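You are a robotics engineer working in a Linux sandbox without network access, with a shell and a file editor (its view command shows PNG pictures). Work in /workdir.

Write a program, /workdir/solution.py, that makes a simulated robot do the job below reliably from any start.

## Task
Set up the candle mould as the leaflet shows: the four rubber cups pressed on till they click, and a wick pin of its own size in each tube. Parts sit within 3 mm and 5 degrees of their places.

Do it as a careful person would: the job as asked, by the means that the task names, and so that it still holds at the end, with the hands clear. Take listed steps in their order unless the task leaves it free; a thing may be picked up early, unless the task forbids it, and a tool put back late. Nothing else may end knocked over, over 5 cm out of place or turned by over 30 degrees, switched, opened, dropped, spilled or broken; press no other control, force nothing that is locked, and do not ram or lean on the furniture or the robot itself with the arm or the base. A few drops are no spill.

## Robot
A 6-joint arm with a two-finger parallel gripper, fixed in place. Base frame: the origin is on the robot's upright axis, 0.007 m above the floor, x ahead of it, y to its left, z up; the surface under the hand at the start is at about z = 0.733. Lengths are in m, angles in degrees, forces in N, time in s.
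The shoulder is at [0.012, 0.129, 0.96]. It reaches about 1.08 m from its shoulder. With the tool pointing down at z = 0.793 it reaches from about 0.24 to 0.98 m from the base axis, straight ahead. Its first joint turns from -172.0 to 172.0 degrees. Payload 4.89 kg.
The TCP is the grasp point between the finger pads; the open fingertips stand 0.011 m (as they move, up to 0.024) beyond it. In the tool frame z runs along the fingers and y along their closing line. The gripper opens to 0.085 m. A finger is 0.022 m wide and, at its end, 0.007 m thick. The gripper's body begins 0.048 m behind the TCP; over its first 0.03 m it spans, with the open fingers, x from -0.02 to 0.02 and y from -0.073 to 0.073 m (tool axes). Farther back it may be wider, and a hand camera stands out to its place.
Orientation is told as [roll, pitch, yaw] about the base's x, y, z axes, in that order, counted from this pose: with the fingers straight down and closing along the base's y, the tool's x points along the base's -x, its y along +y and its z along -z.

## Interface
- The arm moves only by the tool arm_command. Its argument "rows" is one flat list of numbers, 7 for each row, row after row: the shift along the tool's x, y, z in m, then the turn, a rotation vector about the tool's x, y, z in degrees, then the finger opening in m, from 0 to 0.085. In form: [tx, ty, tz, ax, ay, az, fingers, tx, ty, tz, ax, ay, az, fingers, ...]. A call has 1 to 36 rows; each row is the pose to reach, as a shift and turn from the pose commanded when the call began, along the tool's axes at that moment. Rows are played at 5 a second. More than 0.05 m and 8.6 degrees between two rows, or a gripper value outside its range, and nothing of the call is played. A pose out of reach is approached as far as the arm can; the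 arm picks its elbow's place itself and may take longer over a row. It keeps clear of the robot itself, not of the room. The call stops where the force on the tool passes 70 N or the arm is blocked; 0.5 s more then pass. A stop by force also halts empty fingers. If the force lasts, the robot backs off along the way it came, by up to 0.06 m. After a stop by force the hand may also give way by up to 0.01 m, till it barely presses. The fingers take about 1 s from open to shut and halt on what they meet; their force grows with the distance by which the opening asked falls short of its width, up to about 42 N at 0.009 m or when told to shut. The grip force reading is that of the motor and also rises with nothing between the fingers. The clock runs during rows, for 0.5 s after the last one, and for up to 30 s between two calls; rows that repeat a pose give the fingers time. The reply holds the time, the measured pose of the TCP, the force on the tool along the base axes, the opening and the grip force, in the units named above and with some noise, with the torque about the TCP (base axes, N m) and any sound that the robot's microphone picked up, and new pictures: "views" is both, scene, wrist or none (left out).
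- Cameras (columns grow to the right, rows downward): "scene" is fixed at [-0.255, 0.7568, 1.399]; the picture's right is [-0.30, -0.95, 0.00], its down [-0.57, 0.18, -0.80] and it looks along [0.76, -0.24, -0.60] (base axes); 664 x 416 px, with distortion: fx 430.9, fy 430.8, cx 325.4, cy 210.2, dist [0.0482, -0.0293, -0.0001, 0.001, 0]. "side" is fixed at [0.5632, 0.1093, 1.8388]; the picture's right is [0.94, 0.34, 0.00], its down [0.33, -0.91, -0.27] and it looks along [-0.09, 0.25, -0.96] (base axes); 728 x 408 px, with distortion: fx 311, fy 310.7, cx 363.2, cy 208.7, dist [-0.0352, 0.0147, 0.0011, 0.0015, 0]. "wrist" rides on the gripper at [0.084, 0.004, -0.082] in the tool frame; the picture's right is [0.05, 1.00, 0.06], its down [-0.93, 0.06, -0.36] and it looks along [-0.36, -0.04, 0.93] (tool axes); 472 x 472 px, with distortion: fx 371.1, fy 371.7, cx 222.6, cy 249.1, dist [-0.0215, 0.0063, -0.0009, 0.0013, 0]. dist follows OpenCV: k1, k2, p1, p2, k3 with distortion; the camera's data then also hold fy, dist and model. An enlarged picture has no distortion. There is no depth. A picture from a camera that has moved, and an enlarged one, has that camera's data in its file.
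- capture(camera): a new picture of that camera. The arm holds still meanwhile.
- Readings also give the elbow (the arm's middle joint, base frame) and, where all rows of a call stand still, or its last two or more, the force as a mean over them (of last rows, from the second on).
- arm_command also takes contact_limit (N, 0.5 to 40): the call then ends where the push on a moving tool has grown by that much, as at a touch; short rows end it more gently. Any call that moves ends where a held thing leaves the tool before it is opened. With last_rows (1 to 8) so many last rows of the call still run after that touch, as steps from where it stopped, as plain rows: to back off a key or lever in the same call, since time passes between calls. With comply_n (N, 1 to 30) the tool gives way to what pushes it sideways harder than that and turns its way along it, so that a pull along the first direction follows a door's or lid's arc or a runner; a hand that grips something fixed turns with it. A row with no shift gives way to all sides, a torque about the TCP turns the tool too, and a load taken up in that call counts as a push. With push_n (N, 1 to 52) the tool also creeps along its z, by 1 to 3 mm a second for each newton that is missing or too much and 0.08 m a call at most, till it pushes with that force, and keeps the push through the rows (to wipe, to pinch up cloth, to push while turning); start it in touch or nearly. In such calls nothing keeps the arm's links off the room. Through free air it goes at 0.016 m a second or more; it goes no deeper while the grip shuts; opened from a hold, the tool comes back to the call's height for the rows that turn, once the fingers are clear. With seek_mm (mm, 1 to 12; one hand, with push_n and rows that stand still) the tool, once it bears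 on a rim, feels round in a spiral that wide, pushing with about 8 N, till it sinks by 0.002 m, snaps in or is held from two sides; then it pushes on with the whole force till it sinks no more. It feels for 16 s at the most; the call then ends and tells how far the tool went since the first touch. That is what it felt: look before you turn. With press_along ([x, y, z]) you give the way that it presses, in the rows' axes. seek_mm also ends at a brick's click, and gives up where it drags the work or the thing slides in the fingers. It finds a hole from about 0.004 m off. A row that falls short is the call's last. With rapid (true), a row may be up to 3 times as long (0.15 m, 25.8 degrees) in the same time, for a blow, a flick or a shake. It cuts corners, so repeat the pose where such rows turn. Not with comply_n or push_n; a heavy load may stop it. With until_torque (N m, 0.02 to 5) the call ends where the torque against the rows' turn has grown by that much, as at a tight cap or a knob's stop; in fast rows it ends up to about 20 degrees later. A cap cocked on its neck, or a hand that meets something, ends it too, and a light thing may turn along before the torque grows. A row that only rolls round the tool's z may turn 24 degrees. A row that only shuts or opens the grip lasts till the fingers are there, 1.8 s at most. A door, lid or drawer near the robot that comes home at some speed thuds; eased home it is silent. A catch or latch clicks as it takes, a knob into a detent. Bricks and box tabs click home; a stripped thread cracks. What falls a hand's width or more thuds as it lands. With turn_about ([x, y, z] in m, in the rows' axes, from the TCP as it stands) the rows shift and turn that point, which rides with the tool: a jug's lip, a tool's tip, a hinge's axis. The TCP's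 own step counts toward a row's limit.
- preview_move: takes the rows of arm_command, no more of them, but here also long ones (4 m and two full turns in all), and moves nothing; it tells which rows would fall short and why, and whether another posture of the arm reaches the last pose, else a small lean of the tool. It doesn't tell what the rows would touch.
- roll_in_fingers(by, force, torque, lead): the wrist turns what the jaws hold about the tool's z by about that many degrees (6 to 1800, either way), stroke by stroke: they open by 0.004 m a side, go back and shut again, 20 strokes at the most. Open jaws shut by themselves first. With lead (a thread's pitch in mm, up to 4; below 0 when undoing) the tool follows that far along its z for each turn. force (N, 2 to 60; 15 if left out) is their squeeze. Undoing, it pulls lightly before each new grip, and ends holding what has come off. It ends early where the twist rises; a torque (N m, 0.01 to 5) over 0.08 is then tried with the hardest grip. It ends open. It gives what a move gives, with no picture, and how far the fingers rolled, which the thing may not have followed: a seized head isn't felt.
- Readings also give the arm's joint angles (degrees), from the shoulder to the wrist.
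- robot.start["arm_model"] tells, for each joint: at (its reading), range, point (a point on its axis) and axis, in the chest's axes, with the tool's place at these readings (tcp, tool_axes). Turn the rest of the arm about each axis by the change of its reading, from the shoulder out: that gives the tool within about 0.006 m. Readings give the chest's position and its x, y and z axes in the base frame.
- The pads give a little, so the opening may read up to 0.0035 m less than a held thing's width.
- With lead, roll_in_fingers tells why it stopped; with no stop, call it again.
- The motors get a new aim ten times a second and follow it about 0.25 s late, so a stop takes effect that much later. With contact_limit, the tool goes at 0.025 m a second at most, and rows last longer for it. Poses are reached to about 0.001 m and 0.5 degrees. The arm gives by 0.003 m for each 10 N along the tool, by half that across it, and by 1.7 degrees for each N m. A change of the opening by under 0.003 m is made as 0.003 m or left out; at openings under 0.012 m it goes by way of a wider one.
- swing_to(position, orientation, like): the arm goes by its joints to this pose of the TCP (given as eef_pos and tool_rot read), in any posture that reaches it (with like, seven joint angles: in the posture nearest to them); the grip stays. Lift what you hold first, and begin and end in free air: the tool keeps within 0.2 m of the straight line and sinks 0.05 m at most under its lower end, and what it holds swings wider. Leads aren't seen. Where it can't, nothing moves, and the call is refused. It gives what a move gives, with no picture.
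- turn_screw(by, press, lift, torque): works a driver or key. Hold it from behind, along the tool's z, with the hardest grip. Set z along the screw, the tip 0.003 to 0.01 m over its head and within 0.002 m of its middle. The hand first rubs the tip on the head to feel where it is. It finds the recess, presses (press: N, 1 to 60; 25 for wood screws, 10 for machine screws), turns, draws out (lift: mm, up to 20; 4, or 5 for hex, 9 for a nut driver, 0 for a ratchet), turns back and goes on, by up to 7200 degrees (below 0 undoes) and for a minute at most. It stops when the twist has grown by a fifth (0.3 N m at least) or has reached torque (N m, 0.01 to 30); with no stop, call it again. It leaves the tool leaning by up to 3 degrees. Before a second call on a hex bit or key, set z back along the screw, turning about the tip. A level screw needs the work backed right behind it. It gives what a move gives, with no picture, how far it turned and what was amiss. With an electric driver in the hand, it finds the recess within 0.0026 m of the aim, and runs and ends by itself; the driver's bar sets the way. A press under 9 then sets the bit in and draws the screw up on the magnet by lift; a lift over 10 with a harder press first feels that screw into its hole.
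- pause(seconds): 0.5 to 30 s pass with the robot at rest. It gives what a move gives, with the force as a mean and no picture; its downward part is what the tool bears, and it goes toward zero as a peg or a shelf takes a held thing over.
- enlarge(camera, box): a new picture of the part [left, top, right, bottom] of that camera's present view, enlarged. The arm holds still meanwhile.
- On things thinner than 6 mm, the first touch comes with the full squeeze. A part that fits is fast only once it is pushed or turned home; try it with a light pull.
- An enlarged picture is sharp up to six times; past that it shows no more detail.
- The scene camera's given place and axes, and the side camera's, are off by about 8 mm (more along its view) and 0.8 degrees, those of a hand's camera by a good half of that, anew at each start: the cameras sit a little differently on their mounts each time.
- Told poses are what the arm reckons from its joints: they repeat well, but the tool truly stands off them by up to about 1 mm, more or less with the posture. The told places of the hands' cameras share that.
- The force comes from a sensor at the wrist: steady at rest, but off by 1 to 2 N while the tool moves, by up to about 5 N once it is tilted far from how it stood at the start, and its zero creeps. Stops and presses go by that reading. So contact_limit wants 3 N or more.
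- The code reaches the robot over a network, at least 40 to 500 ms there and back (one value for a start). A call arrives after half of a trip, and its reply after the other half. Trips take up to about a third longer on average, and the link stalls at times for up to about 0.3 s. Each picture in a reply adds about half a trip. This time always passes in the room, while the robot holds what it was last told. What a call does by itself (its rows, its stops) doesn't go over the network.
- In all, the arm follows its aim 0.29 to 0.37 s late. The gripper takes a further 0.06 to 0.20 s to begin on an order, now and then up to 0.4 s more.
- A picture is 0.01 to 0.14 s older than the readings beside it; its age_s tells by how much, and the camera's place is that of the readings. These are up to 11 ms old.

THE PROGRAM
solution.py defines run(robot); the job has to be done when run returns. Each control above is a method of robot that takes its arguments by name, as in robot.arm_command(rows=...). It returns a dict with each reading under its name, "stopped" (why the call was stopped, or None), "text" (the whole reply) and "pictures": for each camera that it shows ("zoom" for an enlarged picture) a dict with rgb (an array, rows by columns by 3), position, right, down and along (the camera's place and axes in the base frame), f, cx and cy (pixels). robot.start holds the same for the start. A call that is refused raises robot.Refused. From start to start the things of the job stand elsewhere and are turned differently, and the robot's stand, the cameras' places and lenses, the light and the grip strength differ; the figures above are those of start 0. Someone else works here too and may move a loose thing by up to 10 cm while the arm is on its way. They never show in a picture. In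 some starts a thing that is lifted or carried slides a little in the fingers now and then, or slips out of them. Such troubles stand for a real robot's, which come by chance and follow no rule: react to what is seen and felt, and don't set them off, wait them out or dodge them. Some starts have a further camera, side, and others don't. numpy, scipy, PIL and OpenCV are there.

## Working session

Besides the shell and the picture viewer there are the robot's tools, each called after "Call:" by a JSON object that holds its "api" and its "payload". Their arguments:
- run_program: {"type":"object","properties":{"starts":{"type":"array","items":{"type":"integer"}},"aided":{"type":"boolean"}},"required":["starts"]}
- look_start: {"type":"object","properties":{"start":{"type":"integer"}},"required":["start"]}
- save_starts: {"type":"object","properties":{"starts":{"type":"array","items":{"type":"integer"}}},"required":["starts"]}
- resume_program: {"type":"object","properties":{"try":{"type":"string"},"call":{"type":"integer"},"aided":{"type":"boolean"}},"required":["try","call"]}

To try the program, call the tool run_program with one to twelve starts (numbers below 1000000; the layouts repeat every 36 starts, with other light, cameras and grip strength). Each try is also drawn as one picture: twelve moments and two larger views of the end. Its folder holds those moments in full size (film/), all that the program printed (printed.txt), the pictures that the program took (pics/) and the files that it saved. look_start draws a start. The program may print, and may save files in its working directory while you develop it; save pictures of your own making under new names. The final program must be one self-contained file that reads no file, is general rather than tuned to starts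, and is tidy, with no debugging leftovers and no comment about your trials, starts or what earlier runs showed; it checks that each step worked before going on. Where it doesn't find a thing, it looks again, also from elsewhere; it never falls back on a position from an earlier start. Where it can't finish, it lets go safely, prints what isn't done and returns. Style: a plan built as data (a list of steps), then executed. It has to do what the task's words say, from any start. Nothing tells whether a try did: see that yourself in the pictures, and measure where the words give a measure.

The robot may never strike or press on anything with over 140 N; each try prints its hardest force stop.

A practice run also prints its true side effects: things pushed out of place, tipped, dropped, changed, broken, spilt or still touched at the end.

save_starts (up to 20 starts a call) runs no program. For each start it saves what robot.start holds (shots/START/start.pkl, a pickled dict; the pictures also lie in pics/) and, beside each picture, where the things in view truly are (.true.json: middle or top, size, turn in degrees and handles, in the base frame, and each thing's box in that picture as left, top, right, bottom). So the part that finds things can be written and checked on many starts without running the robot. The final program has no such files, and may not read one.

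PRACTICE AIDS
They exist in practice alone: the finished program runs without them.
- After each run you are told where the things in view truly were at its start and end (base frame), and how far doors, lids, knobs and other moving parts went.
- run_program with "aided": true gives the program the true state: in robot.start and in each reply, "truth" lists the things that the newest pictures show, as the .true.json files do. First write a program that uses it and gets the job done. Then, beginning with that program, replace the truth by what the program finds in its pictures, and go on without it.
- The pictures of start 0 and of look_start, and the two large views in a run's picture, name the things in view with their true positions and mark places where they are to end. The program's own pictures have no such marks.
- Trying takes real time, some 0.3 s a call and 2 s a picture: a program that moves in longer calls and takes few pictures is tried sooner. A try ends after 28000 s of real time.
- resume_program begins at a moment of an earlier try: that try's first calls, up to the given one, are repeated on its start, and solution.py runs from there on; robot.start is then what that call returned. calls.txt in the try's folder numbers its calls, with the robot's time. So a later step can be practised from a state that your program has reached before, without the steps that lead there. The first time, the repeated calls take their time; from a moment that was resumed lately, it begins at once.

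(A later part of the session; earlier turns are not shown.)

View /workdir/v/m0.png

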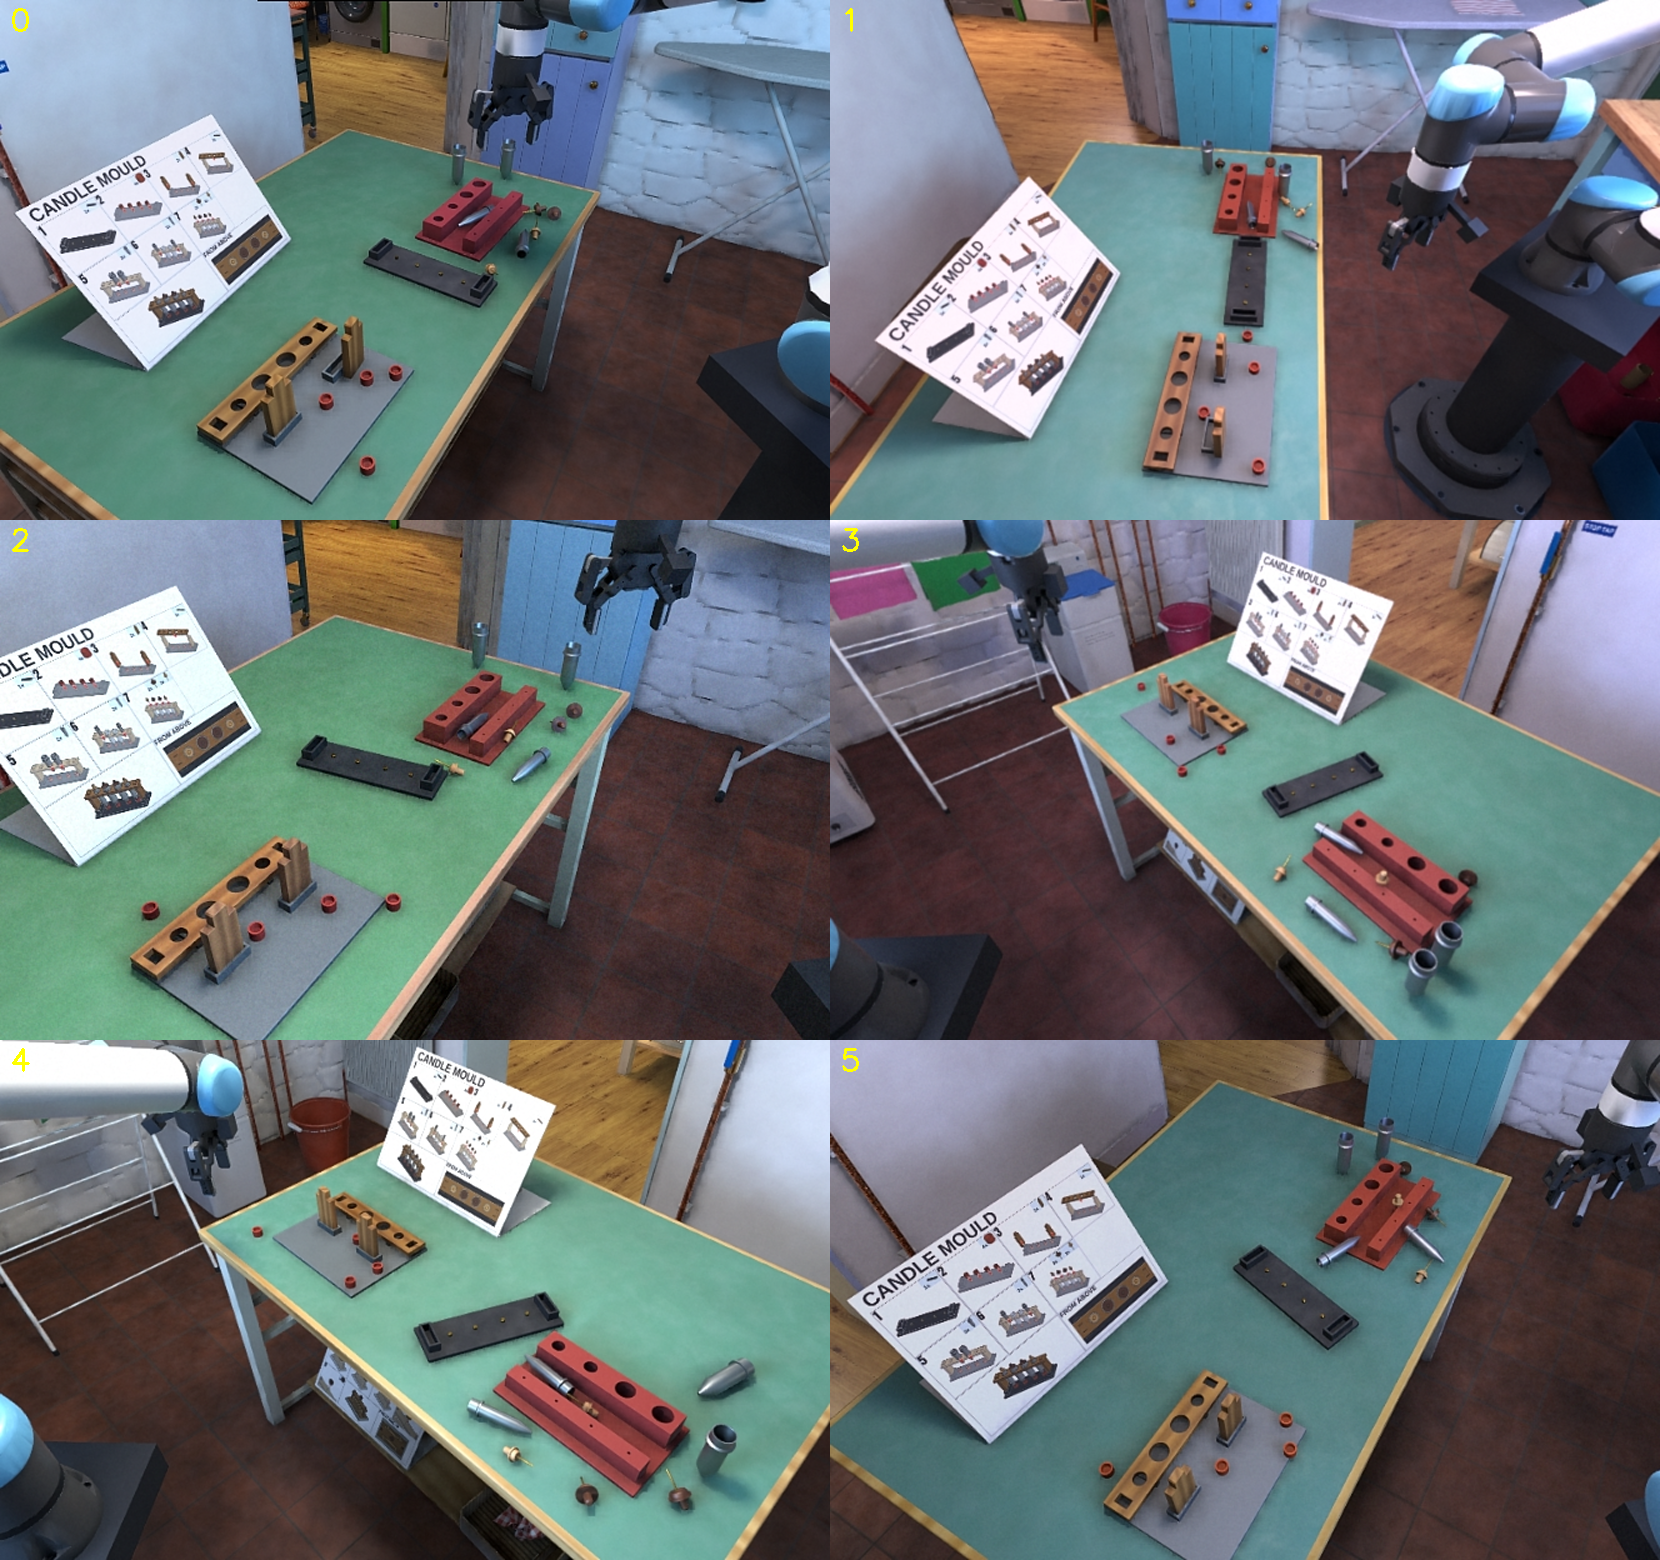

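View /workdir/v/m6.png

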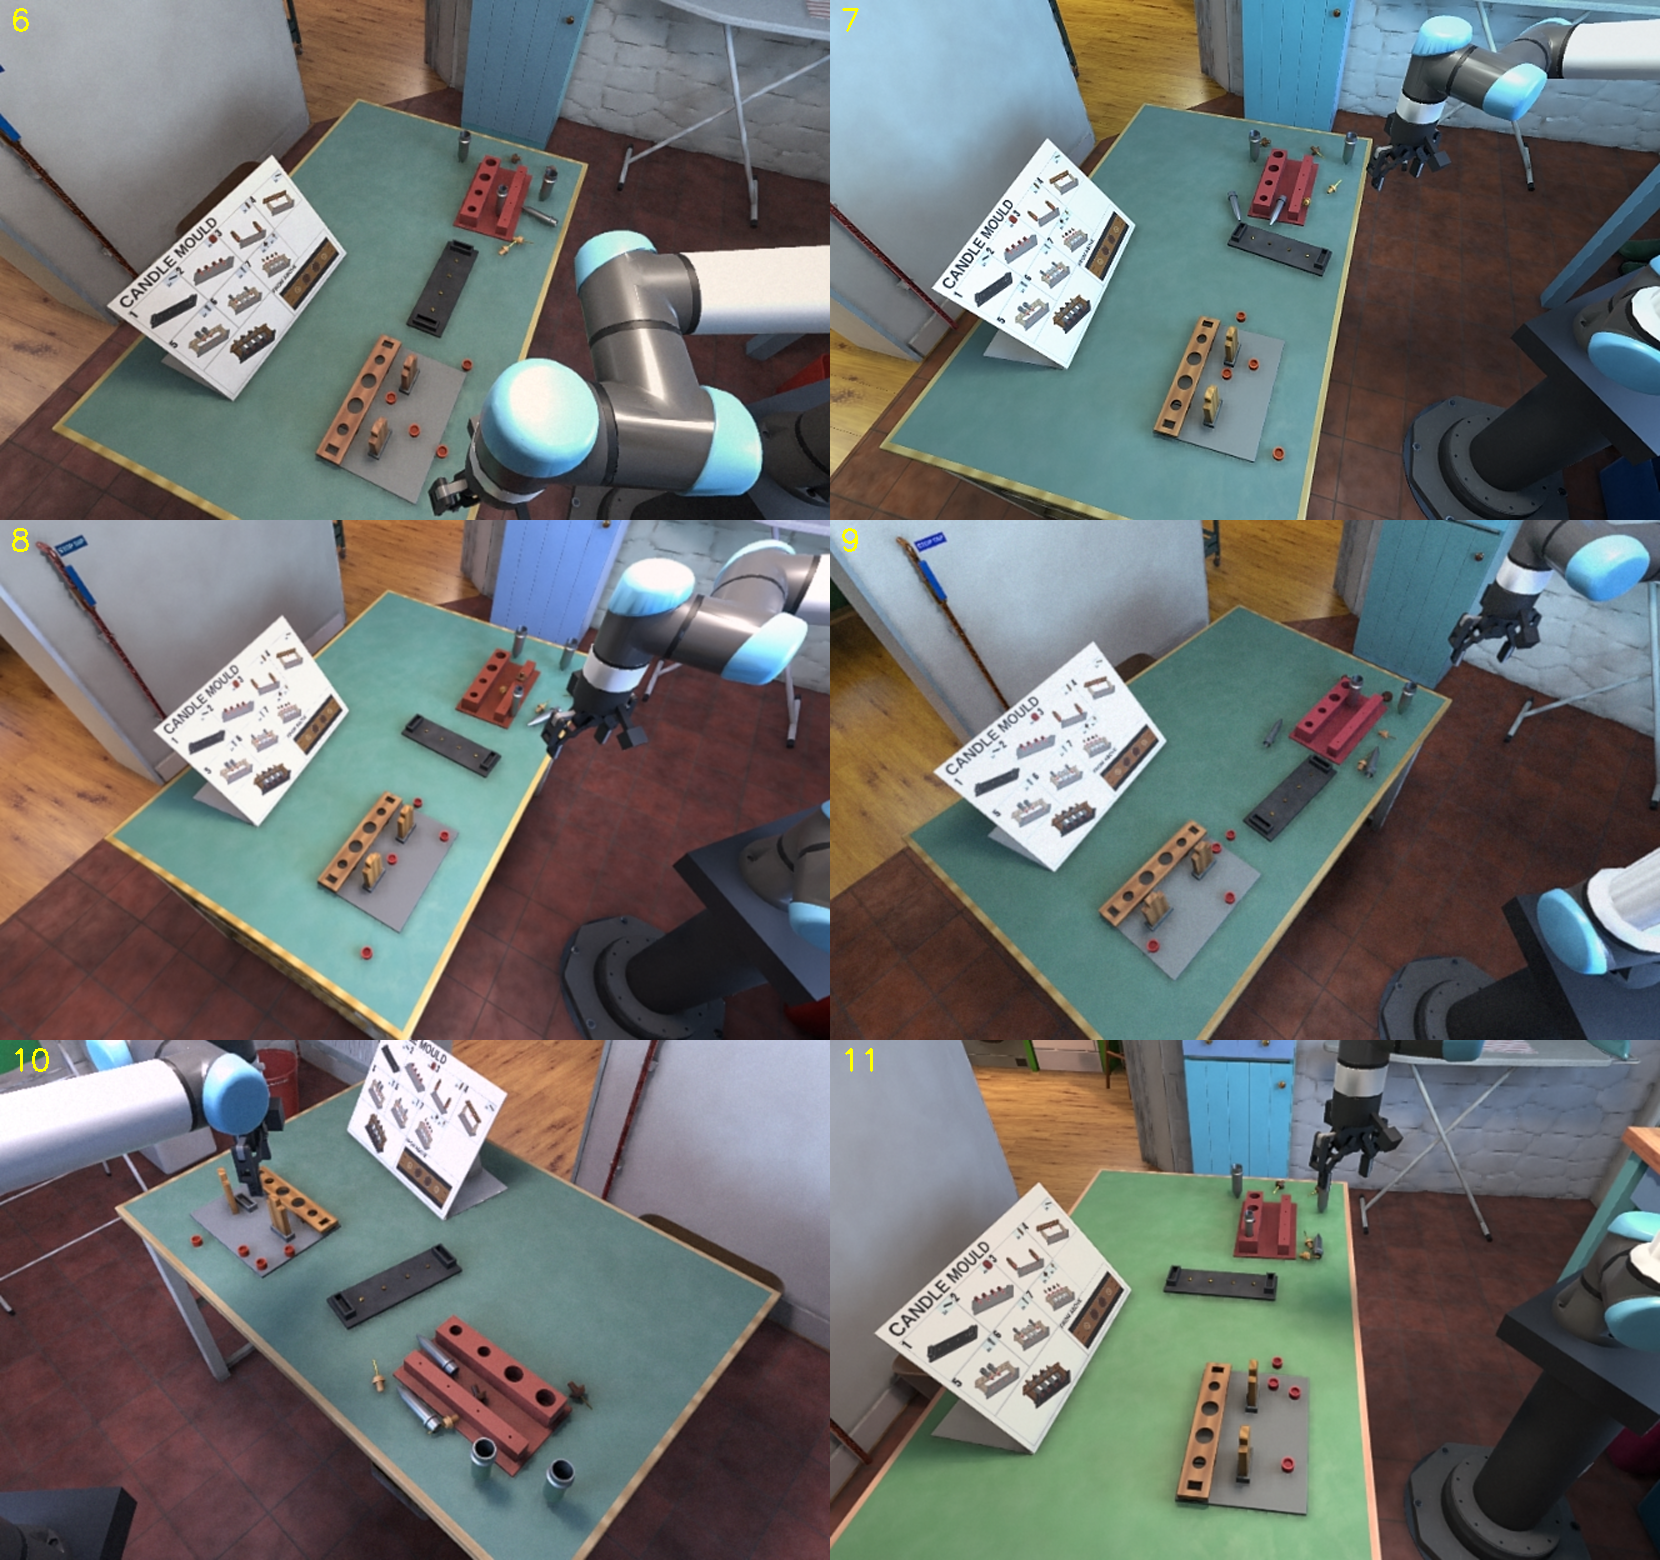

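```bash
cd /workdir; cat > dev/stat.py <<'E'
import json,numpy as np
for s in range(36):
    T=json.load(open(f'shots/{s}/pics/000_scene.true.json'))['things']
    g=lambda n:[t for t in T if t['name']==n]
    b=g('candle mould base')[0]
    print(s,len(T),'base',b['centre'][:2],b['size'],b['yaw'],b['foot_top_z'][0],'rail',g('holed rail')[0]['yaw'],g('holed rail')[0]['tilt'],'up',[t['tilt'] for t in g('oak upright')],'cup',[t['tilt'] for t in g('rubber cup')], end=' ')
    z=b['foot_top_z'][0]
    for n in ['slim pewter tube','stout pewter tube','slim wick pin','stout wick pin']:
        print('|',*[f"{t['tilt']}/{round((t['centre'][2]-z)*1000)}" for t in g(n)],end=' ')
    r=[np.hypot(*t['centre'][:2]) for t in T]
    print('r %.2f %.2f'%(min(r),max(r)))
import collections
S=collections.defaultdict(set)
for s in range(36):
    for t in json.load(open(f'shots/{s}/pics/000_scene.true.json'))['things']:
        S[t['name']].add(tuple(t['size']))
for k,v in S.items(): print(k,sorted(v))
E
mv dev/stat.py dev/stats0.py; python3 dev/stats0.py
```

```text
0 16 base [0.558, 0.446] [0.268, 0.086, 0.031] -139.0 0.733 rail -48.0 0 up [0, 0] cup [0, 0, 0, 0] | 86/12 86/20 | 0/53 0/53 | 110/15 110/15 | 68/11 79/14 r 0.61 0.94
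1 16 base [0.514, 0.515] [0.279, 0.09, 0.032] -44.0 0.738 rail -47.0 0 up [0, 0] cup [0, 0, 0, 0] | 86/13 86/21 | 0/56 0/56 | 74/9 110/16 | 124/21 68/12 r 0.62 0.98
2 16 base [0.674, 0.549] [0.262, 0.084, 0.03] 59.0 0.743 rail -42.0 0 up [0, 0] cup [0, 0, 0, 0] | 86/19 86/11 | 0/52 0/52 | 110/14 110/21 | 68/11 68/11 r 0.66 1.07
3 16 base [0.711, 0.503] [0.26, 0.084, 0.03] -152.0 0.737 rail -49.0 0 up [0, 0] cup [0, 0, 0, 0] | 90/18 86/12 | 0/52 0/52 | 2/38 111/15 | 68/11 68/11 r 0.68 0.98
4 16 base [0.67, 0.439] [0.276, 0.089, 0.031] 22.0 0.736 rail -43.0 0 up [0, 0] cup [0, 0, 0, 0] | 86/13 86/21 | 86/18 0/55 | 110/15 110/23 | 68/12 124/21 r 0.67 1.11
5 16 base [0.664, 0.475] [0.264, 0.085, 0.03] -150.0 0.732 rail -43.0 0 up [0, 0] cup [0, 0, 0, 0] | 83/14 94/17 | 0/53 0/53 | 110/15 6/38 | 68/12 68/12 r 0.66 1.03
6 16 base [0.616, 0.477] [0.266, 0.086, 0.03] -41.0 0.745 rail -41.0 0 up [0, 0] cup [0, 0, 0, 3] | 0/60 88/12 | 0/53 0/53 | 110/14 110/14 | 68/11 68/11 r 0.64 1.06
7 16 base [0.603, 0.466] [0.259, 0.083, 0.03] 41.0 0.73 rail -41.0 0 up [0, 0] cup [0, 0, 0, 0] | 86/12 86/19 | 0/52 0/52 | 110/22 111/15 | 68/11 68/11 r 0.72 1.06
8 16 base [0.646, 0.439] [0.266, 0.085, 0.03] 34.0 0.736 rail -51.0 0 up [0, 0] cup [0, 0, 0, 0] | 0/61 87/12 | 0/53 0/53 | 110/15 110/22 | 0/38 68/11 r 0.66 0.91
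9 16 base [0.479, 0.508] [0.266, 0.086, 0.03] 132.0 0.732 rail -44.0 0 up [0, 0] cup [0, 0, 0, 0] | 86/12 87/12 | 0/61 0/54 | 110/15 110/15 | 68/12 68/12 r 0.63 0.92
10 16 base [0.57, 0.542] [0.272, 0.088, 0.031] -149.0 0.748 rail -46.0 0 up [0, 0] cup [0, 0, 0, 0] | 86/12 86/20 | 0/54 0/54 | 110/15 93/15 | 68/19 68/11 r 0.63 0.93
11 16 base [0.61, 0.534] [0.261, 0.084, 0.03] 51.0 0.735 rail -39.0 0 up [0, 0] cup [0, 0, 0, 0] | 0/60 86/12 | 0/52 0/52 | 110/14 110/14 | 68/11 68/11 r 0.64 0.97
12 16 base [0.646, 0.454] [0.276, 0.089, 0.032] 35.0 0.748 rail -51.0 0 up [0, 0] cup [0, 0, 0, 0] | 87/21 86/13 | 0/56 0/56 | 110/15 110/15 | 68/12 68/12 r 0.66 1.00
13 16 base [0.564, 0.454] [0.274, 0.088, 0.031] 135.0 0.74 rail -44.0 0 up [0, 0] cup [0, 0, 0, 0] | 86/20 86/12 | 0/55 0/55 | 110/23 111/15 | 68/11 68/19 r 0.69 1.06
14 16 base [0.688, -0.002] [0.278, 0.089, 0.032] 3.0 0.73 rail -89.0 0 up [0, 0] cup [0, 0, 0, 0] | 87/13 86/13 | 0/56 0/56 | 90/20 90/12 | 60/24 68/12 r 0.55 0.91
15 16 base [0.564, 0.493] [0.269, 0.086, 0.031] -157.0 0.74 rail -52.0 0 up [0, 0] cup [0, 0, 0, 0] | 86/12 86/12 | 0/62 0/54 | 110/15 110/15 | 68/12 68/12 r 0.60 0.91
16 16 base [0.571, 0.393] [0.259, 0.083, 0.03] -132.0 0.749 rail -48.0 0 up [0, 0] cup [0, 0, 0, 0] | 86/12 86/12 | 0/52 0/52 | 110/22 110/22 | 124/19 68/11 r 0.66 1.02
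17 16 base [0.601, 0.48] [0.262, 0.084, 0.03] 54.0 0.741 rail -49.0 0 up [0, 0] cup [0, 0, 0, 0] | 86/11 0/60 | 0/52 0/52 | 110/14 6/37 | 68/11 68/11 r 0.68 1.01
18 16 base [0.46, 0.552] [0.262, 0.084, 0.03] -109.0 0.746 rail -38.0 0 up [0, 0] cup [0, 0, 0, 0] | 83/13 90/18 | 0/53 0/53 | 111/15 110/15 | 68/11 68/19 r 0.67 0.94
19 16 base [0.666, 0.441] [0.275, 0.088, 0.031] 51.0 0.747 rail -46.0 0 up [0, 0] cup [0, 0, 0, 0] | 86/12 86/12 | 0/55 0/55 | 4/40 110/15 | 60/23 68/12 r 0.66 1.02
20 16 base [0.658, 0.31] [0.261, 0.084, 0.03] 22.0 0.73 rail -52.0 0 up [0, 0] cup [0, 0, 0, 0] | 86/12 84/13 | 0/53 0/53 | 111/15 110/15 | 68/11 68/12 r 0.66 1.02
21 16 base [0.539, 0.529] [0.262, 0.084, 0.03] -132.0 0.745 rail -44.0 0 up [0, 0] cup [0, 0, 0, 0] | 90/18 86/12 | 0/52 0/52 | 60/22 138/24 | 68/11 68/11 r 0.66 0.99
22 16 base [0.523, 0.492] [0.27, 0.087, 0.031] 74.0 0.735 rail -42.0 0 up [0, 0] cup [0, 0, 0, 0] | 86/20 86/20 | 0/54 0/54 | 110/15 111/15 | 68/11 68/11 r 0.67 1.00
23 16 base [0.61, 0.59] [0.26, 0.084, 0.03] 74.0 0.749 rail -43.0 0 up [0, 0] cup [0, 0, 23, 0] | 0/59 86/12 | 0/52 0/52 | 15/37 110/22 | 68/11 4/37 r 0.69 1.00
24 16 base [0.591, 0.401] [0.271, 0.087, 0.031] 70.0 0.749 rail -45.0 0 up [0, 0] cup [0, 0, 0, 0] | 86/12 86/20 | 0/62 0/54 | 110/15 110/15 | 68/12 68/12 r 0.61 1.00
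25 16 base [0.532, 0.465] [0.27, 0.087, 0.031] 17.0 0.745 rail -48.0 0 up [0, 0] cup [0, 0, 0, 0] | 86/12 87/12 | 0/54 0/54 | 1/39 110/14 | 11/37 68/11 r 0.59 0.92
26 16 base [0.539, 0.409] [0.267, 0.086, 0.03] -138.0 0.745 rail -49.0 0 up [0, 0] cup [0, 0, 0, 0] | 86/12 86/12 | 0/53 0/61 | 110/14 110/14 | 68/11 68/11 r 0.63 0.91
27 16 base [0.421, 0.519] [0.266, 0.086, 0.03] -129.0 0.737 rail -39.0 0 up [0, 0] cup [0, 0, 27, 0] | 86/12 74/18 | 0/54 0/61 | 3/39 110/15 | 68/12 68/12 r 0.59 0.91
28 16 base [0.486, 0.543] [0.259, 0.083, 0.03] 47.0 0.748 rail -38.0 0 up [0, 0] cup [0, 0, 0, 0] | 87/12 86/19 | 0/52 0/52 | 110/14 111/15 | 68/11 68/11 r 0.64 0.96
29 16 base [0.391, 0.623] [0.276, 0.089, 0.032] -43.0 0.745 rail -43.0 0 up [0, 0] cup [0, 30, 0, 0] | 86/12 86/12 | 0/55 0/55 | 110/23 5/39 | 68/12 68/12 r 0.58 0.89
30 16 base [0.664, 0.54] [0.266, 0.086, 0.03] -153.0 0.74 rail -48.0 0 up [0, 0] cup [0, 0, 0, 0] | 86/12 90/18 | 0/54 0/54 | 110/15 138/24 | 60/23 68/12 r 0.61 0.96
31 16 base [0.562, 0.492] [0.269, 0.086, 0.031] -158.0 0.746 rail -48.0 0 up [0, 0] cup [0, 0, 0, 0] | 86/20 86/12 | 0/54 0/54 | 110/23 110/15 | 68/12 60/23 r 0.66 0.97
32 16 base [0.484, 0.525] [0.26, 0.084, 0.03] -128.0 0.741 rail -40.0 0 up [0, 0] cup [0, 0, 0, 0] | 86/11 87/11 | 0/59 0/52 | 110/14 110/21 | 68/11 68/11 r 0.61 0.89
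33 16 base [0.666, 0.53] [0.277, 0.089, 0.032] -125.0 0.738 rail -41.0 0 up [0, 0] cup [0, 0, 0, 0] | 87/20 86/20 | 0/55 0/55 | 111/15 75/9 | 1/40 68/12 r 0.66 1.03
34 16 base [0.7, 0.381] [0.264, 0.085, 0.03] 36.0 0.738 rail -50.0 0 up [0, 0] cup [0, 0, 0, 0] | 86/20 86/12 | 0/61 0/53 | 110/23 110/15 | 68/12 68/12 r 0.65 1.04
35 16 base [0.757, 0.09] [0.277, 0.089, 0.032] 16.0 0.734 rail -86.0 0 up [0, 0] cup [0, 0, 0, 0] | 86/13 86/13 | 0/56 0/64 | 110/15 110/15 | 68/12 68/20 r 0.59 0.87
candle mould base [(0.259, 0.083, 0.03), (0.26, 0.084, 0.03), (0.261, 0.084, 0.03), (0.262, 0.084, 0.03), (0.264, 0.085, 0.03), (0.266, 0.085, 0.03), (0.266, 0.086, 0.03), (0.267, 0.086, 0.03), (0.268, 0.086, 0.031), (0.269, 0.086, 0.031), (0.27, 0.087, 0.031), (0.271, 0.087, 0.031), (0.272, 0.088, 0.031), (0.274, 0.088, 0.031), (0.275, 0.088, 0.031), (0.276, 0.089, 0.031), (0.276, 0.089, 0.032), (0.277, 0.089, 0.032), (0.278, 0.089, 0.032), (0.279, 0.09, 0.032)]
oak upright [(0.046, 0.013, 0.102), (0.047, 0.013, 0.102), (0.047, 0.013, 0.103), (0.047, 0.013, 0.104), (0.048, 0.013, 0.105), (0.048, 0.013, 0.106), (0.048, 0.014, 0.106), (0.048, 0.014, 0.107), (0.049, 0.014, 0.107), (0.049, 0.014, 0.108), (0.049, 0.014, 0.109), (0.05, 0.014, 0.109), (0.05, 0.014, 0.11)]
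holed rail [(0.259, 0.048, 0.011), (0.26, 0.048, 0.011), (0.261, 0.048, 0.011), (0.262, 0.049, 0.011), (0.264, 0.049, 0.011), (0.266, 0.049, 0.011), (0.267, 0.05, 0.011), (0.268, 0.05, 0.012), (0.269, 0.05, 0.012), (0.27, 0.05, 0.012), (0.271, 0.05, 0.012), (0.272, 0.051, 0.012), (0.274, 0.051, 0.012), (0.275, 0.051, 0.012), (0.276, 0.051, 0.012), (0.277, 0.051, 0.012), (0.278, 0.052, 0.012), (0.279, 0.052, 0.012)]
slim pewter tube [(0.028, 0.028, 0.104), (0.028, 0.028, 0.105), (0.028, 0.028, 0.106), (0.029, 0.029, 0.107), (0.029, 0.029, 0.108), (0.029, 0.029, 0.109), (0.029, 0.029, 0.11), (0.03, 0.03, 0.11), (0.03, 0.03, 0.111), (0.03, 0.03, 0.112)]
slim wick pin [(0.022, 0.022, 0.056), (0.022, 0.022, 0.057), (0.023, 0.023, 0.057), (0.023, 0.023, 0.058), (0.023, 0.023, 0.059), (0.023, 0.023, 0.06), (0.024, 0.024, 0.06), (0.024, 0.024, 0.061)]
stout pewter tube [(0.037, 0.037, 0.104), (0.037, 0.037, 0.105), (0.038, 0.038, 0.105), (0.038, 0.038, 0.106), (0.038, 0.038, 0.107), (0.038, 0.038, 0.108), (0.039, 0.039, 0.108), (0.039, 0.039, 0.109), (0.039, 0.039, 0.11), (0.04, 0.04, 0.111), (0.04, 0.04, 0.112)]
stout wick pin [(0.031, 0.031, 0.056), (0.032, 0.032, 0.057), (0.032, 0.032, 0.058), (0.033, 0.033, 0.058), (0.033, 0.033, 0.059), (0.033, 0.033, 0.06), (0.034, 0.034, 0.06), (0.034, 0.034, 0.061)]
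rubber cup [(0.02, 0.02, 0.015), (0.021, 0.021, 0.015), (0.021, 0.021, 0.016), (0.022, 0.022, 0.016)]
```

```bash
cd /workdir; cat > dev/lib0.py <<'E'
import numpy as np, cv2, pickle, time
from scipy.spatial.transform import Rotation as Rot
R0=np.diag([-1.,1,-1])
def Rof(r): return Rot.from_euler('xyz',r['tool_rot'],degrees=True).as_matrix()@R0
def Rz(a): return Rot.from_euler('z',a,degrees=True).as_matrix()
def Ry(a): return Rot.from_euler('y',a,degrees=True).as_matrix()
class Arm:
    def __init__(s,robot):
        s.r=robot; s.last=robot.start; s.grip=0.085; s.log=[]
    @property
    def p(s): return np.array(s.last['eef_pos'])
    @property
    def R(s): return Rof(s.last)
    def move(s,p=None,R=None,grip=None,step=0.04,**kw):
        p=s.p if p is None else np.array(p); R=s.R if R is None else R
        if grip is not None: s.grip=grip
        d=s.R.T@(p-s.p); a=Rot.from_matrix(s.R.T@R).as_rotvec(degrees=True)
        n=int(max(1,np.ceil(np.linalg.norm(d)/step),np.ceil(np.linalg.norm(a)/8)))
        rows=[]
        for i in range(1,n+1): rows+=[*(d*i/n),*(a*i/n),s.grip]
        t=time.time()
        s.last=s.r.arm_command(rows=[float(x) for x in rows],**kw)
        print('move',np.round(p,4),'->',s.last['eef_pos'],s.last['tool_rot'],s.last['force'],s.last['grip_width'],s.last['stopped'],s.last['time_s'],'real %.1f'%(time.time()-t))
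        return s.last
    def shot(s,name,cam='wrist',box=None):
        t=time.time()
        if box is None:
            r=s.r.capture(camera=cam); pic=r['pictures'][cam]
        else:
            r=s.r.enlarge(camera=cam,box=[int(b) for b in box]); pic=r['pictures']['zoom']
        print('shot',name,pic['rgb'].shape,pic['f'],r.get('time_s'),'real %.1f'%(time.time()-t))
        s.log.append((name,pic,{k:v for k,v in r.items() if k!='pictures'},{k:v for k,v in s.last.items() if k!='pictures'}))
        return pic
    def save(s): pickle.dump(s.log,open('log.pkl','wb'))
def proj(pic,P):
    d=np.array(P)-pic['position']
    z=d@pic['along']
    return np.array([pic['cx']+pic['f']*(d@pic['right'])/z,pic['cy']+pic['f']*(d@pic['down'])/z]),z
E
cat dev/lib0.py > solution.py; cat >> solution.py <<'E'
def run(robot):
    A=Arm(robot)
    T=robot.start['truth']
    if isinstance(T,dict): T=T['things']
    print(T[:2])
    A.shot('leaf','scene',[5,85,240,300])
    print(A.log[-1][2]['text'],{k:v for k,v in A.log[-1][1].items() if k!='rgb'})
    w=robot.start['pictures']['wrist']
    cp=A.R.T@(w['position']-A.p); ca=A.R.T@w['along']
    def look(name,c,dist,yaw,tilt,size):
        c=np.array(c)
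        R=Rz(yaw)@Ry(-tilt)@R0
        p=c-R@ca*dist-R@cp
        A.move(p,R)
        pic=A.shot(name)
        if size:
            uv,z=proj(pic,c); h=max(40,size/2/z*pic['f'])
            A.shot(name+'z',box=[uv[0]-h,uv[1]-h,uv[0]+h,uv[1]+h])
        return pic
    def zoom(pic,name,c,size):
        uv,z=proj(pic,c); h=max(40,size/2/z*pic['f'])
        try: A.shot(name,box=[uv[0]-h,uv[1]-h,uv[0]+h,uv[1]+h])
        except robot.Refused as e: print('refused',e)
    pic=look('leaf',[0.66,0.90,0.86],0.45,45,35,0)
    for i in range(3):
        for j in range(2): A.shot('lz',box=[20+i*140,70+j*160,20+i*140+170,70+j*160+170])
    pic=look('base',[0.558,0.446,0.745],0.3,-49,20,0)
    zoom(pic,'b1',[0.558+0.1*0.755,0.446+0.1*0.656,0.745],0.11)
    zoom(pic,'b2',[0.558,0.446,0.745],0.06)
    pic=look('tray',[0.31,0.71,0.76],0.36,45,20,0)
    for t in T:
        if t['name'] in('oak upright',): zoom(pic,t['name'],t['centre'],0.13)
    zoom(pic,'cup',[0.286,0.707,0.748],0.04)
    pic=look('rail',[0.362,0.775,0.76],0.32,42,-21,0.29)
    pic=look('rack',[0.66,0.2,0.75],0.36,42,-15,0)
    for t in T:
        if 'slim' in t['name'] or 'wick' in t['name']: zoom(pic,t['name'],t['centre'],t['size'][2]*1.3)
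    pic=look('stout',[0.902,0.247,0.786],0.3,20,40,0.13)
    A.save()
E
```

```text
(no output)
```

Call:
{"api": "run_program", "payload": {"starts": [0], "aided": true}}

```text
start 0: the program ran to its end; ended at 28 s after 32 calls; force stops 0; side effects: none; picture: runs/003_start0/film.png
truly, at the start (base frame, m): candle mould base middle [0.558, 0.446, 0.748], turned -139.0 degrees; oak upright middle [0.261, 0.775, 0.793], turned 132.0 degrees; oak upright middle [0.346, 0.65, 0.793], turned 139.0 degrees; holed rail middle [0.362, 0.775, 0.754], turned -48.0 degrees; slim pewter tube middle [0.596, 0.213, 0.745], turned 55.0 degrees; slim wick pin middle [0.516, 0.324, 0.748], turned -100.0 degrees; stout pewter tube middle [0.896, 0.112, 0.786], turned 151.0 degrees; stout wick pin middle [0.687, 0.087, 0.744], turned 6.0 degrees; stout pewter tube middle [0.902, 0.247, 0.786], turned 150.0 degrees; stout wick pin middle [0.707, 0.127, 0.747], turned 172.0 degrees; slim pewter tube middle [0.71, 0.277, 0.753], turned 20.0 degrees; slim wick pin middle [0.633, 0.163, 0.748], turned -116.0 degrees; rubber cup middle [0.168, 0.673, 0.74], turned -38.0 degrees; rubber cup middle [0.286, 0.707, 0.748], turned -5.0 degrees; rubber cup middle [0.313, 0.637, 0.748], turned 64.0 degrees; rubber cup middle [0.31, 0.59, 0.748], turned 156.0 degrees
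truly, at the end (base frame, m): candle mould base middle [0.558, 0.446, 0.748], turned -139.0 degrees; oak upright middle [0.261, 0.775, 0.793], turned 132.0 degrees; oak upright middle [0.346, 0.65, 0.793], turned 139.0 degrees; holed rail middle [0.362, 0.775, 0.754], turned -48.0 degrees; slim pewter tube middle [0.596, 0.213, 0.745], turned 55.0 degrees; slim wick pin middle [0.516, 0.324, 0.748], turned -100.0 degrees; stout pewter tube middle [0.896, 0.112, 0.786], turned 151.0 degrees; stout wick pin middle [0.687, 0.087, 0.744], turned 6.0 degrees; stout pewter tube middle [0.902, 0.247, 0.786], turned 150.0 degrees; stout wick pin middle [0.707, 0.127, 0.747], turned 172.0 degrees; slim pewter tube middle [0.71, 0.277, 0.753], turned 20.0 degrees; slim wick pin middle [0.633, 0.163, 0.748], turned -116.0 degrees; rubber cup middle [0.168, 0.673, 0.74], turned -38.0 degrees; rubber cup middle [0.286, 0.707, 0.748], turned -5.0 degrees; rubber cup middle [0.313, 0.637, 0.748], turned 64.0 degrees; rubber cup middle [0.31, 0.59, 0.748], turned 156.0 degrees
le mould base', 'centre': [0.558, 0.446, 0.748], 'size': [0.268, 0.086, 0.031], 'yaw': -139.0, 'tilt': 0, 'foot_top_z': [0.733, 0.763]}, {'name': 'oak upright', 'centre': [0.261, 0.775, 0.793], 'size': [0.048, 0.013, 0.105], 'yaw': 132.0, 'tilt': 0, 'foot_top_z': [0.74, 0.846]}]
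shot leaf (415, 664, 3) 835.2 None real 1.0
1.94 times; it has an f, cx and cy of its own {'position': array([-0.255 ,  0.7568,  1.399 ]), 'right': array([-0.3009, -0.9537,  0.    ]), 'down': array([-0.5748,  0.1813, -0.798 ]), 'along': array([ 0.761 , -0.2401, -0.6027]), 'f': 835.2, 'cx': 644.3, 'cy': 241.4, 'age_s': 0.069}
move [0.4671 0.7268 1.0926] -> [0.4662, 0.7273, 1.0926] [0.0, -35.0, 45.1] [-1.2, -2.3, -2.2] 0.0853 None 3.5 real 2.5
shot leaf (472, 472, 3) 371.1 None real 1.0
shot lz (472, 472, 3) 1015.8 None real 0.6
shot lz (472, 472, 3) 1015.4 None real 0.6
shot lz (472, 472, 3) 1025.6 None real 0.6
shot lz (472, 472, 3) 1025.6 None real 0.7
shot lz (472, 472, 3) 1018.4 None real 0.9
shot lz (472, 472, 3) 1017.4 None real 0.6
move [0.5045 0.5203 0.9239] -> [0.5048, 0.5195, 0.924] [0.1, -19.8, -49.1] [-0.2, -0.9, 1.1] 0.0853 None 9.4 real 2.3
shot base (472, 472, 3) 371.1 None real 0.7
shot b1 (472, 472, 3) 1261.4 None real 0.6
shot b2 (472, 472, 3) 2188.2 None real 0.6
move [0.2101 0.6251 0.984 ] -> [0.2099, 0.6252, 0.9826] [-0.4, -20.0, 45.3] [-0.9, -1.4, -1.2] 0.0853 None 13.8 real 2.5
shot tray (472, 472, 3) 371.1 None real 0.8
shot oak upright (472, 472, 3) 1220.7 None real 0.6
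shot oak upright (472, 472, 3) 1175.1 None real 0.6
shot cup (472, 472, 3) 2188.2 None real 0.7
move [0.392  0.8142 0.9748] -> [0.3544, 0.7744, 0.9765] [0.3, 12.5, 42.5] [0.7, -0.1, 1.1] 0.0853 None 17.5 real 1.8
shot rail (472, 472, 3) 371.1 None real 0.9
shot railz (472, 472, 3) 516.0 None real 0.6
move [0.6689 0.2222 1.0085] -> [0.6697, 0.2223, 1.0091] [0.3, 14.8, 42.4] [0.6, 0.5, 0.2] 0.0853 None 22.4 real 2.7
shot rack (472, 472, 3) 371.1 None real 0.7
shot slim pewter tube (472, 472, 3) 1213.5 None real 0.8
shot slim wick pin (472, 472, 3) 2162.7 None real 0.7
shot stout wick pin (472, 472, 3) 2169.6 None real 0.6
shot stout wick pin (472, 472, 3) 2176.5 None real 0.6
shot slim pewter tube (472, 472, 3) 1236.2 None real 0.6
shot slim wick pin (472, 472, 3) 2185.9 None real 0.6
move [0.7612 0.2046 0.923 ] -> [0.7608, 0.2045, 0.9229] [-0.7, -39.7, 20.2] [-1.8, -2.8, -0.9] 0.0853 None 27.4 real 1.7
shot stout (472, 472, 3) 371.1 None real 0.8
shot stoutz (472, 472, 3) 1085.4 None real 0.9
```

```bash
cd /workdir; ls runs/003_start0 runs/003_start0/*/ | head -70; cat runs/003_start0/calls.txt | cut -c1-200 | head; cat > dev/sheet.py <<'E'
import pickle,sys,cv2,numpy as np
def sheet(ims,out,cols=3):
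    h=max(i.shape[0] for i in ims); w=max(i.shape[1] for i in ims)
    rows=(len(ims)+cols-1)//cols
    S=np.zeros((rows*h,cols*w,3),np.uint8)
    for k,i in enumerate(ims): S[k//cols*h:k//cols*h+i.shape[0],k%cols*w:k%cols*w+i.shape[1]]=i
    cv2.imwrite(out,S)
if __name__=='__main__':
    L=pickle.load(open(sys.argv[1],'rb'))
    idx=eval(sys.argv[2]); ims=[]
    for k in idx:
        im=L[k][1]['rgb'][:,:,::-1].copy(); cv2.putText(im,f'{k} {L[k][0]}',(4,14),0,0.5,(0,255,255),1); ims.append(im)
    sheet(ims,sys.argv[3],int(sys.argv[4]) if len(sys.argv)>4 else 3)
E
python3 dev/sheet.py runs/003_start0/log.pkl "[2,4,6,3,5,7]" v/a.png;python3 dev/sheet.py runs/003_start0/log.pkl "range(8,17)" v/b.png; python3 dev/sheet.py runs/003_start0/log.pkl "range(17,26)" v/c.png
```

```text
runs/003_start0:
calls.txt
film
film.png
log.pkl
pics
printed.txt
solution.py

runs/003_start0/film/:
00_0s.png
01_5s.png
02_5s.png
03_10s.png
04_10s.png
05_18s.png
06_18s.png
07_23s.png
08_23s.png
09_28s.png
10_28s.png
11_28s.png

runs/003_start0/pics/:
000_scene.json
000_scene.png
000_side.json
000_side.png
000_wrist.json
000_wrist.png
001_zoom.json
001_zoom.png
003_wrist.json
003_wrist.png
004_zoom.json
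004_zoom.png
005_zoom.json
005_zoom.png
006_zoom.json
006_zoom.png
007_zoom.json
007_zoom.png
009_zoom.json
009_zoom.png
010_zoom.json
010_zoom.png
012_wrist.json
012_wrist.png
013_zoom.json
013_zoom.png
014_zoom.json
014_zoom.png
017_wrist.json
017_wrist.png
018_zoom.json
018_zoom.png
019_zoom.json
019_zoom.png
020_zoom.json
020_zoom.png
023_wrist.json
023_wrist.png
024_zoom.json
024_zoom.png
026_wrist.json
026_wrist.png
028_zoom.json
028_zoom.png
029_zoom.json
029_zoom.png
1 0.2 s enlarge
2 3.5 s arm_command
3 3.8 s capture
4 4.1 s enlarge
5 4.5 s enlarge
6 4.9 s enlarge
7 5.2 s enlarge
8 5.6 s enlarge
9 6.0 s enlarge
10 9.4 s arm_command
```

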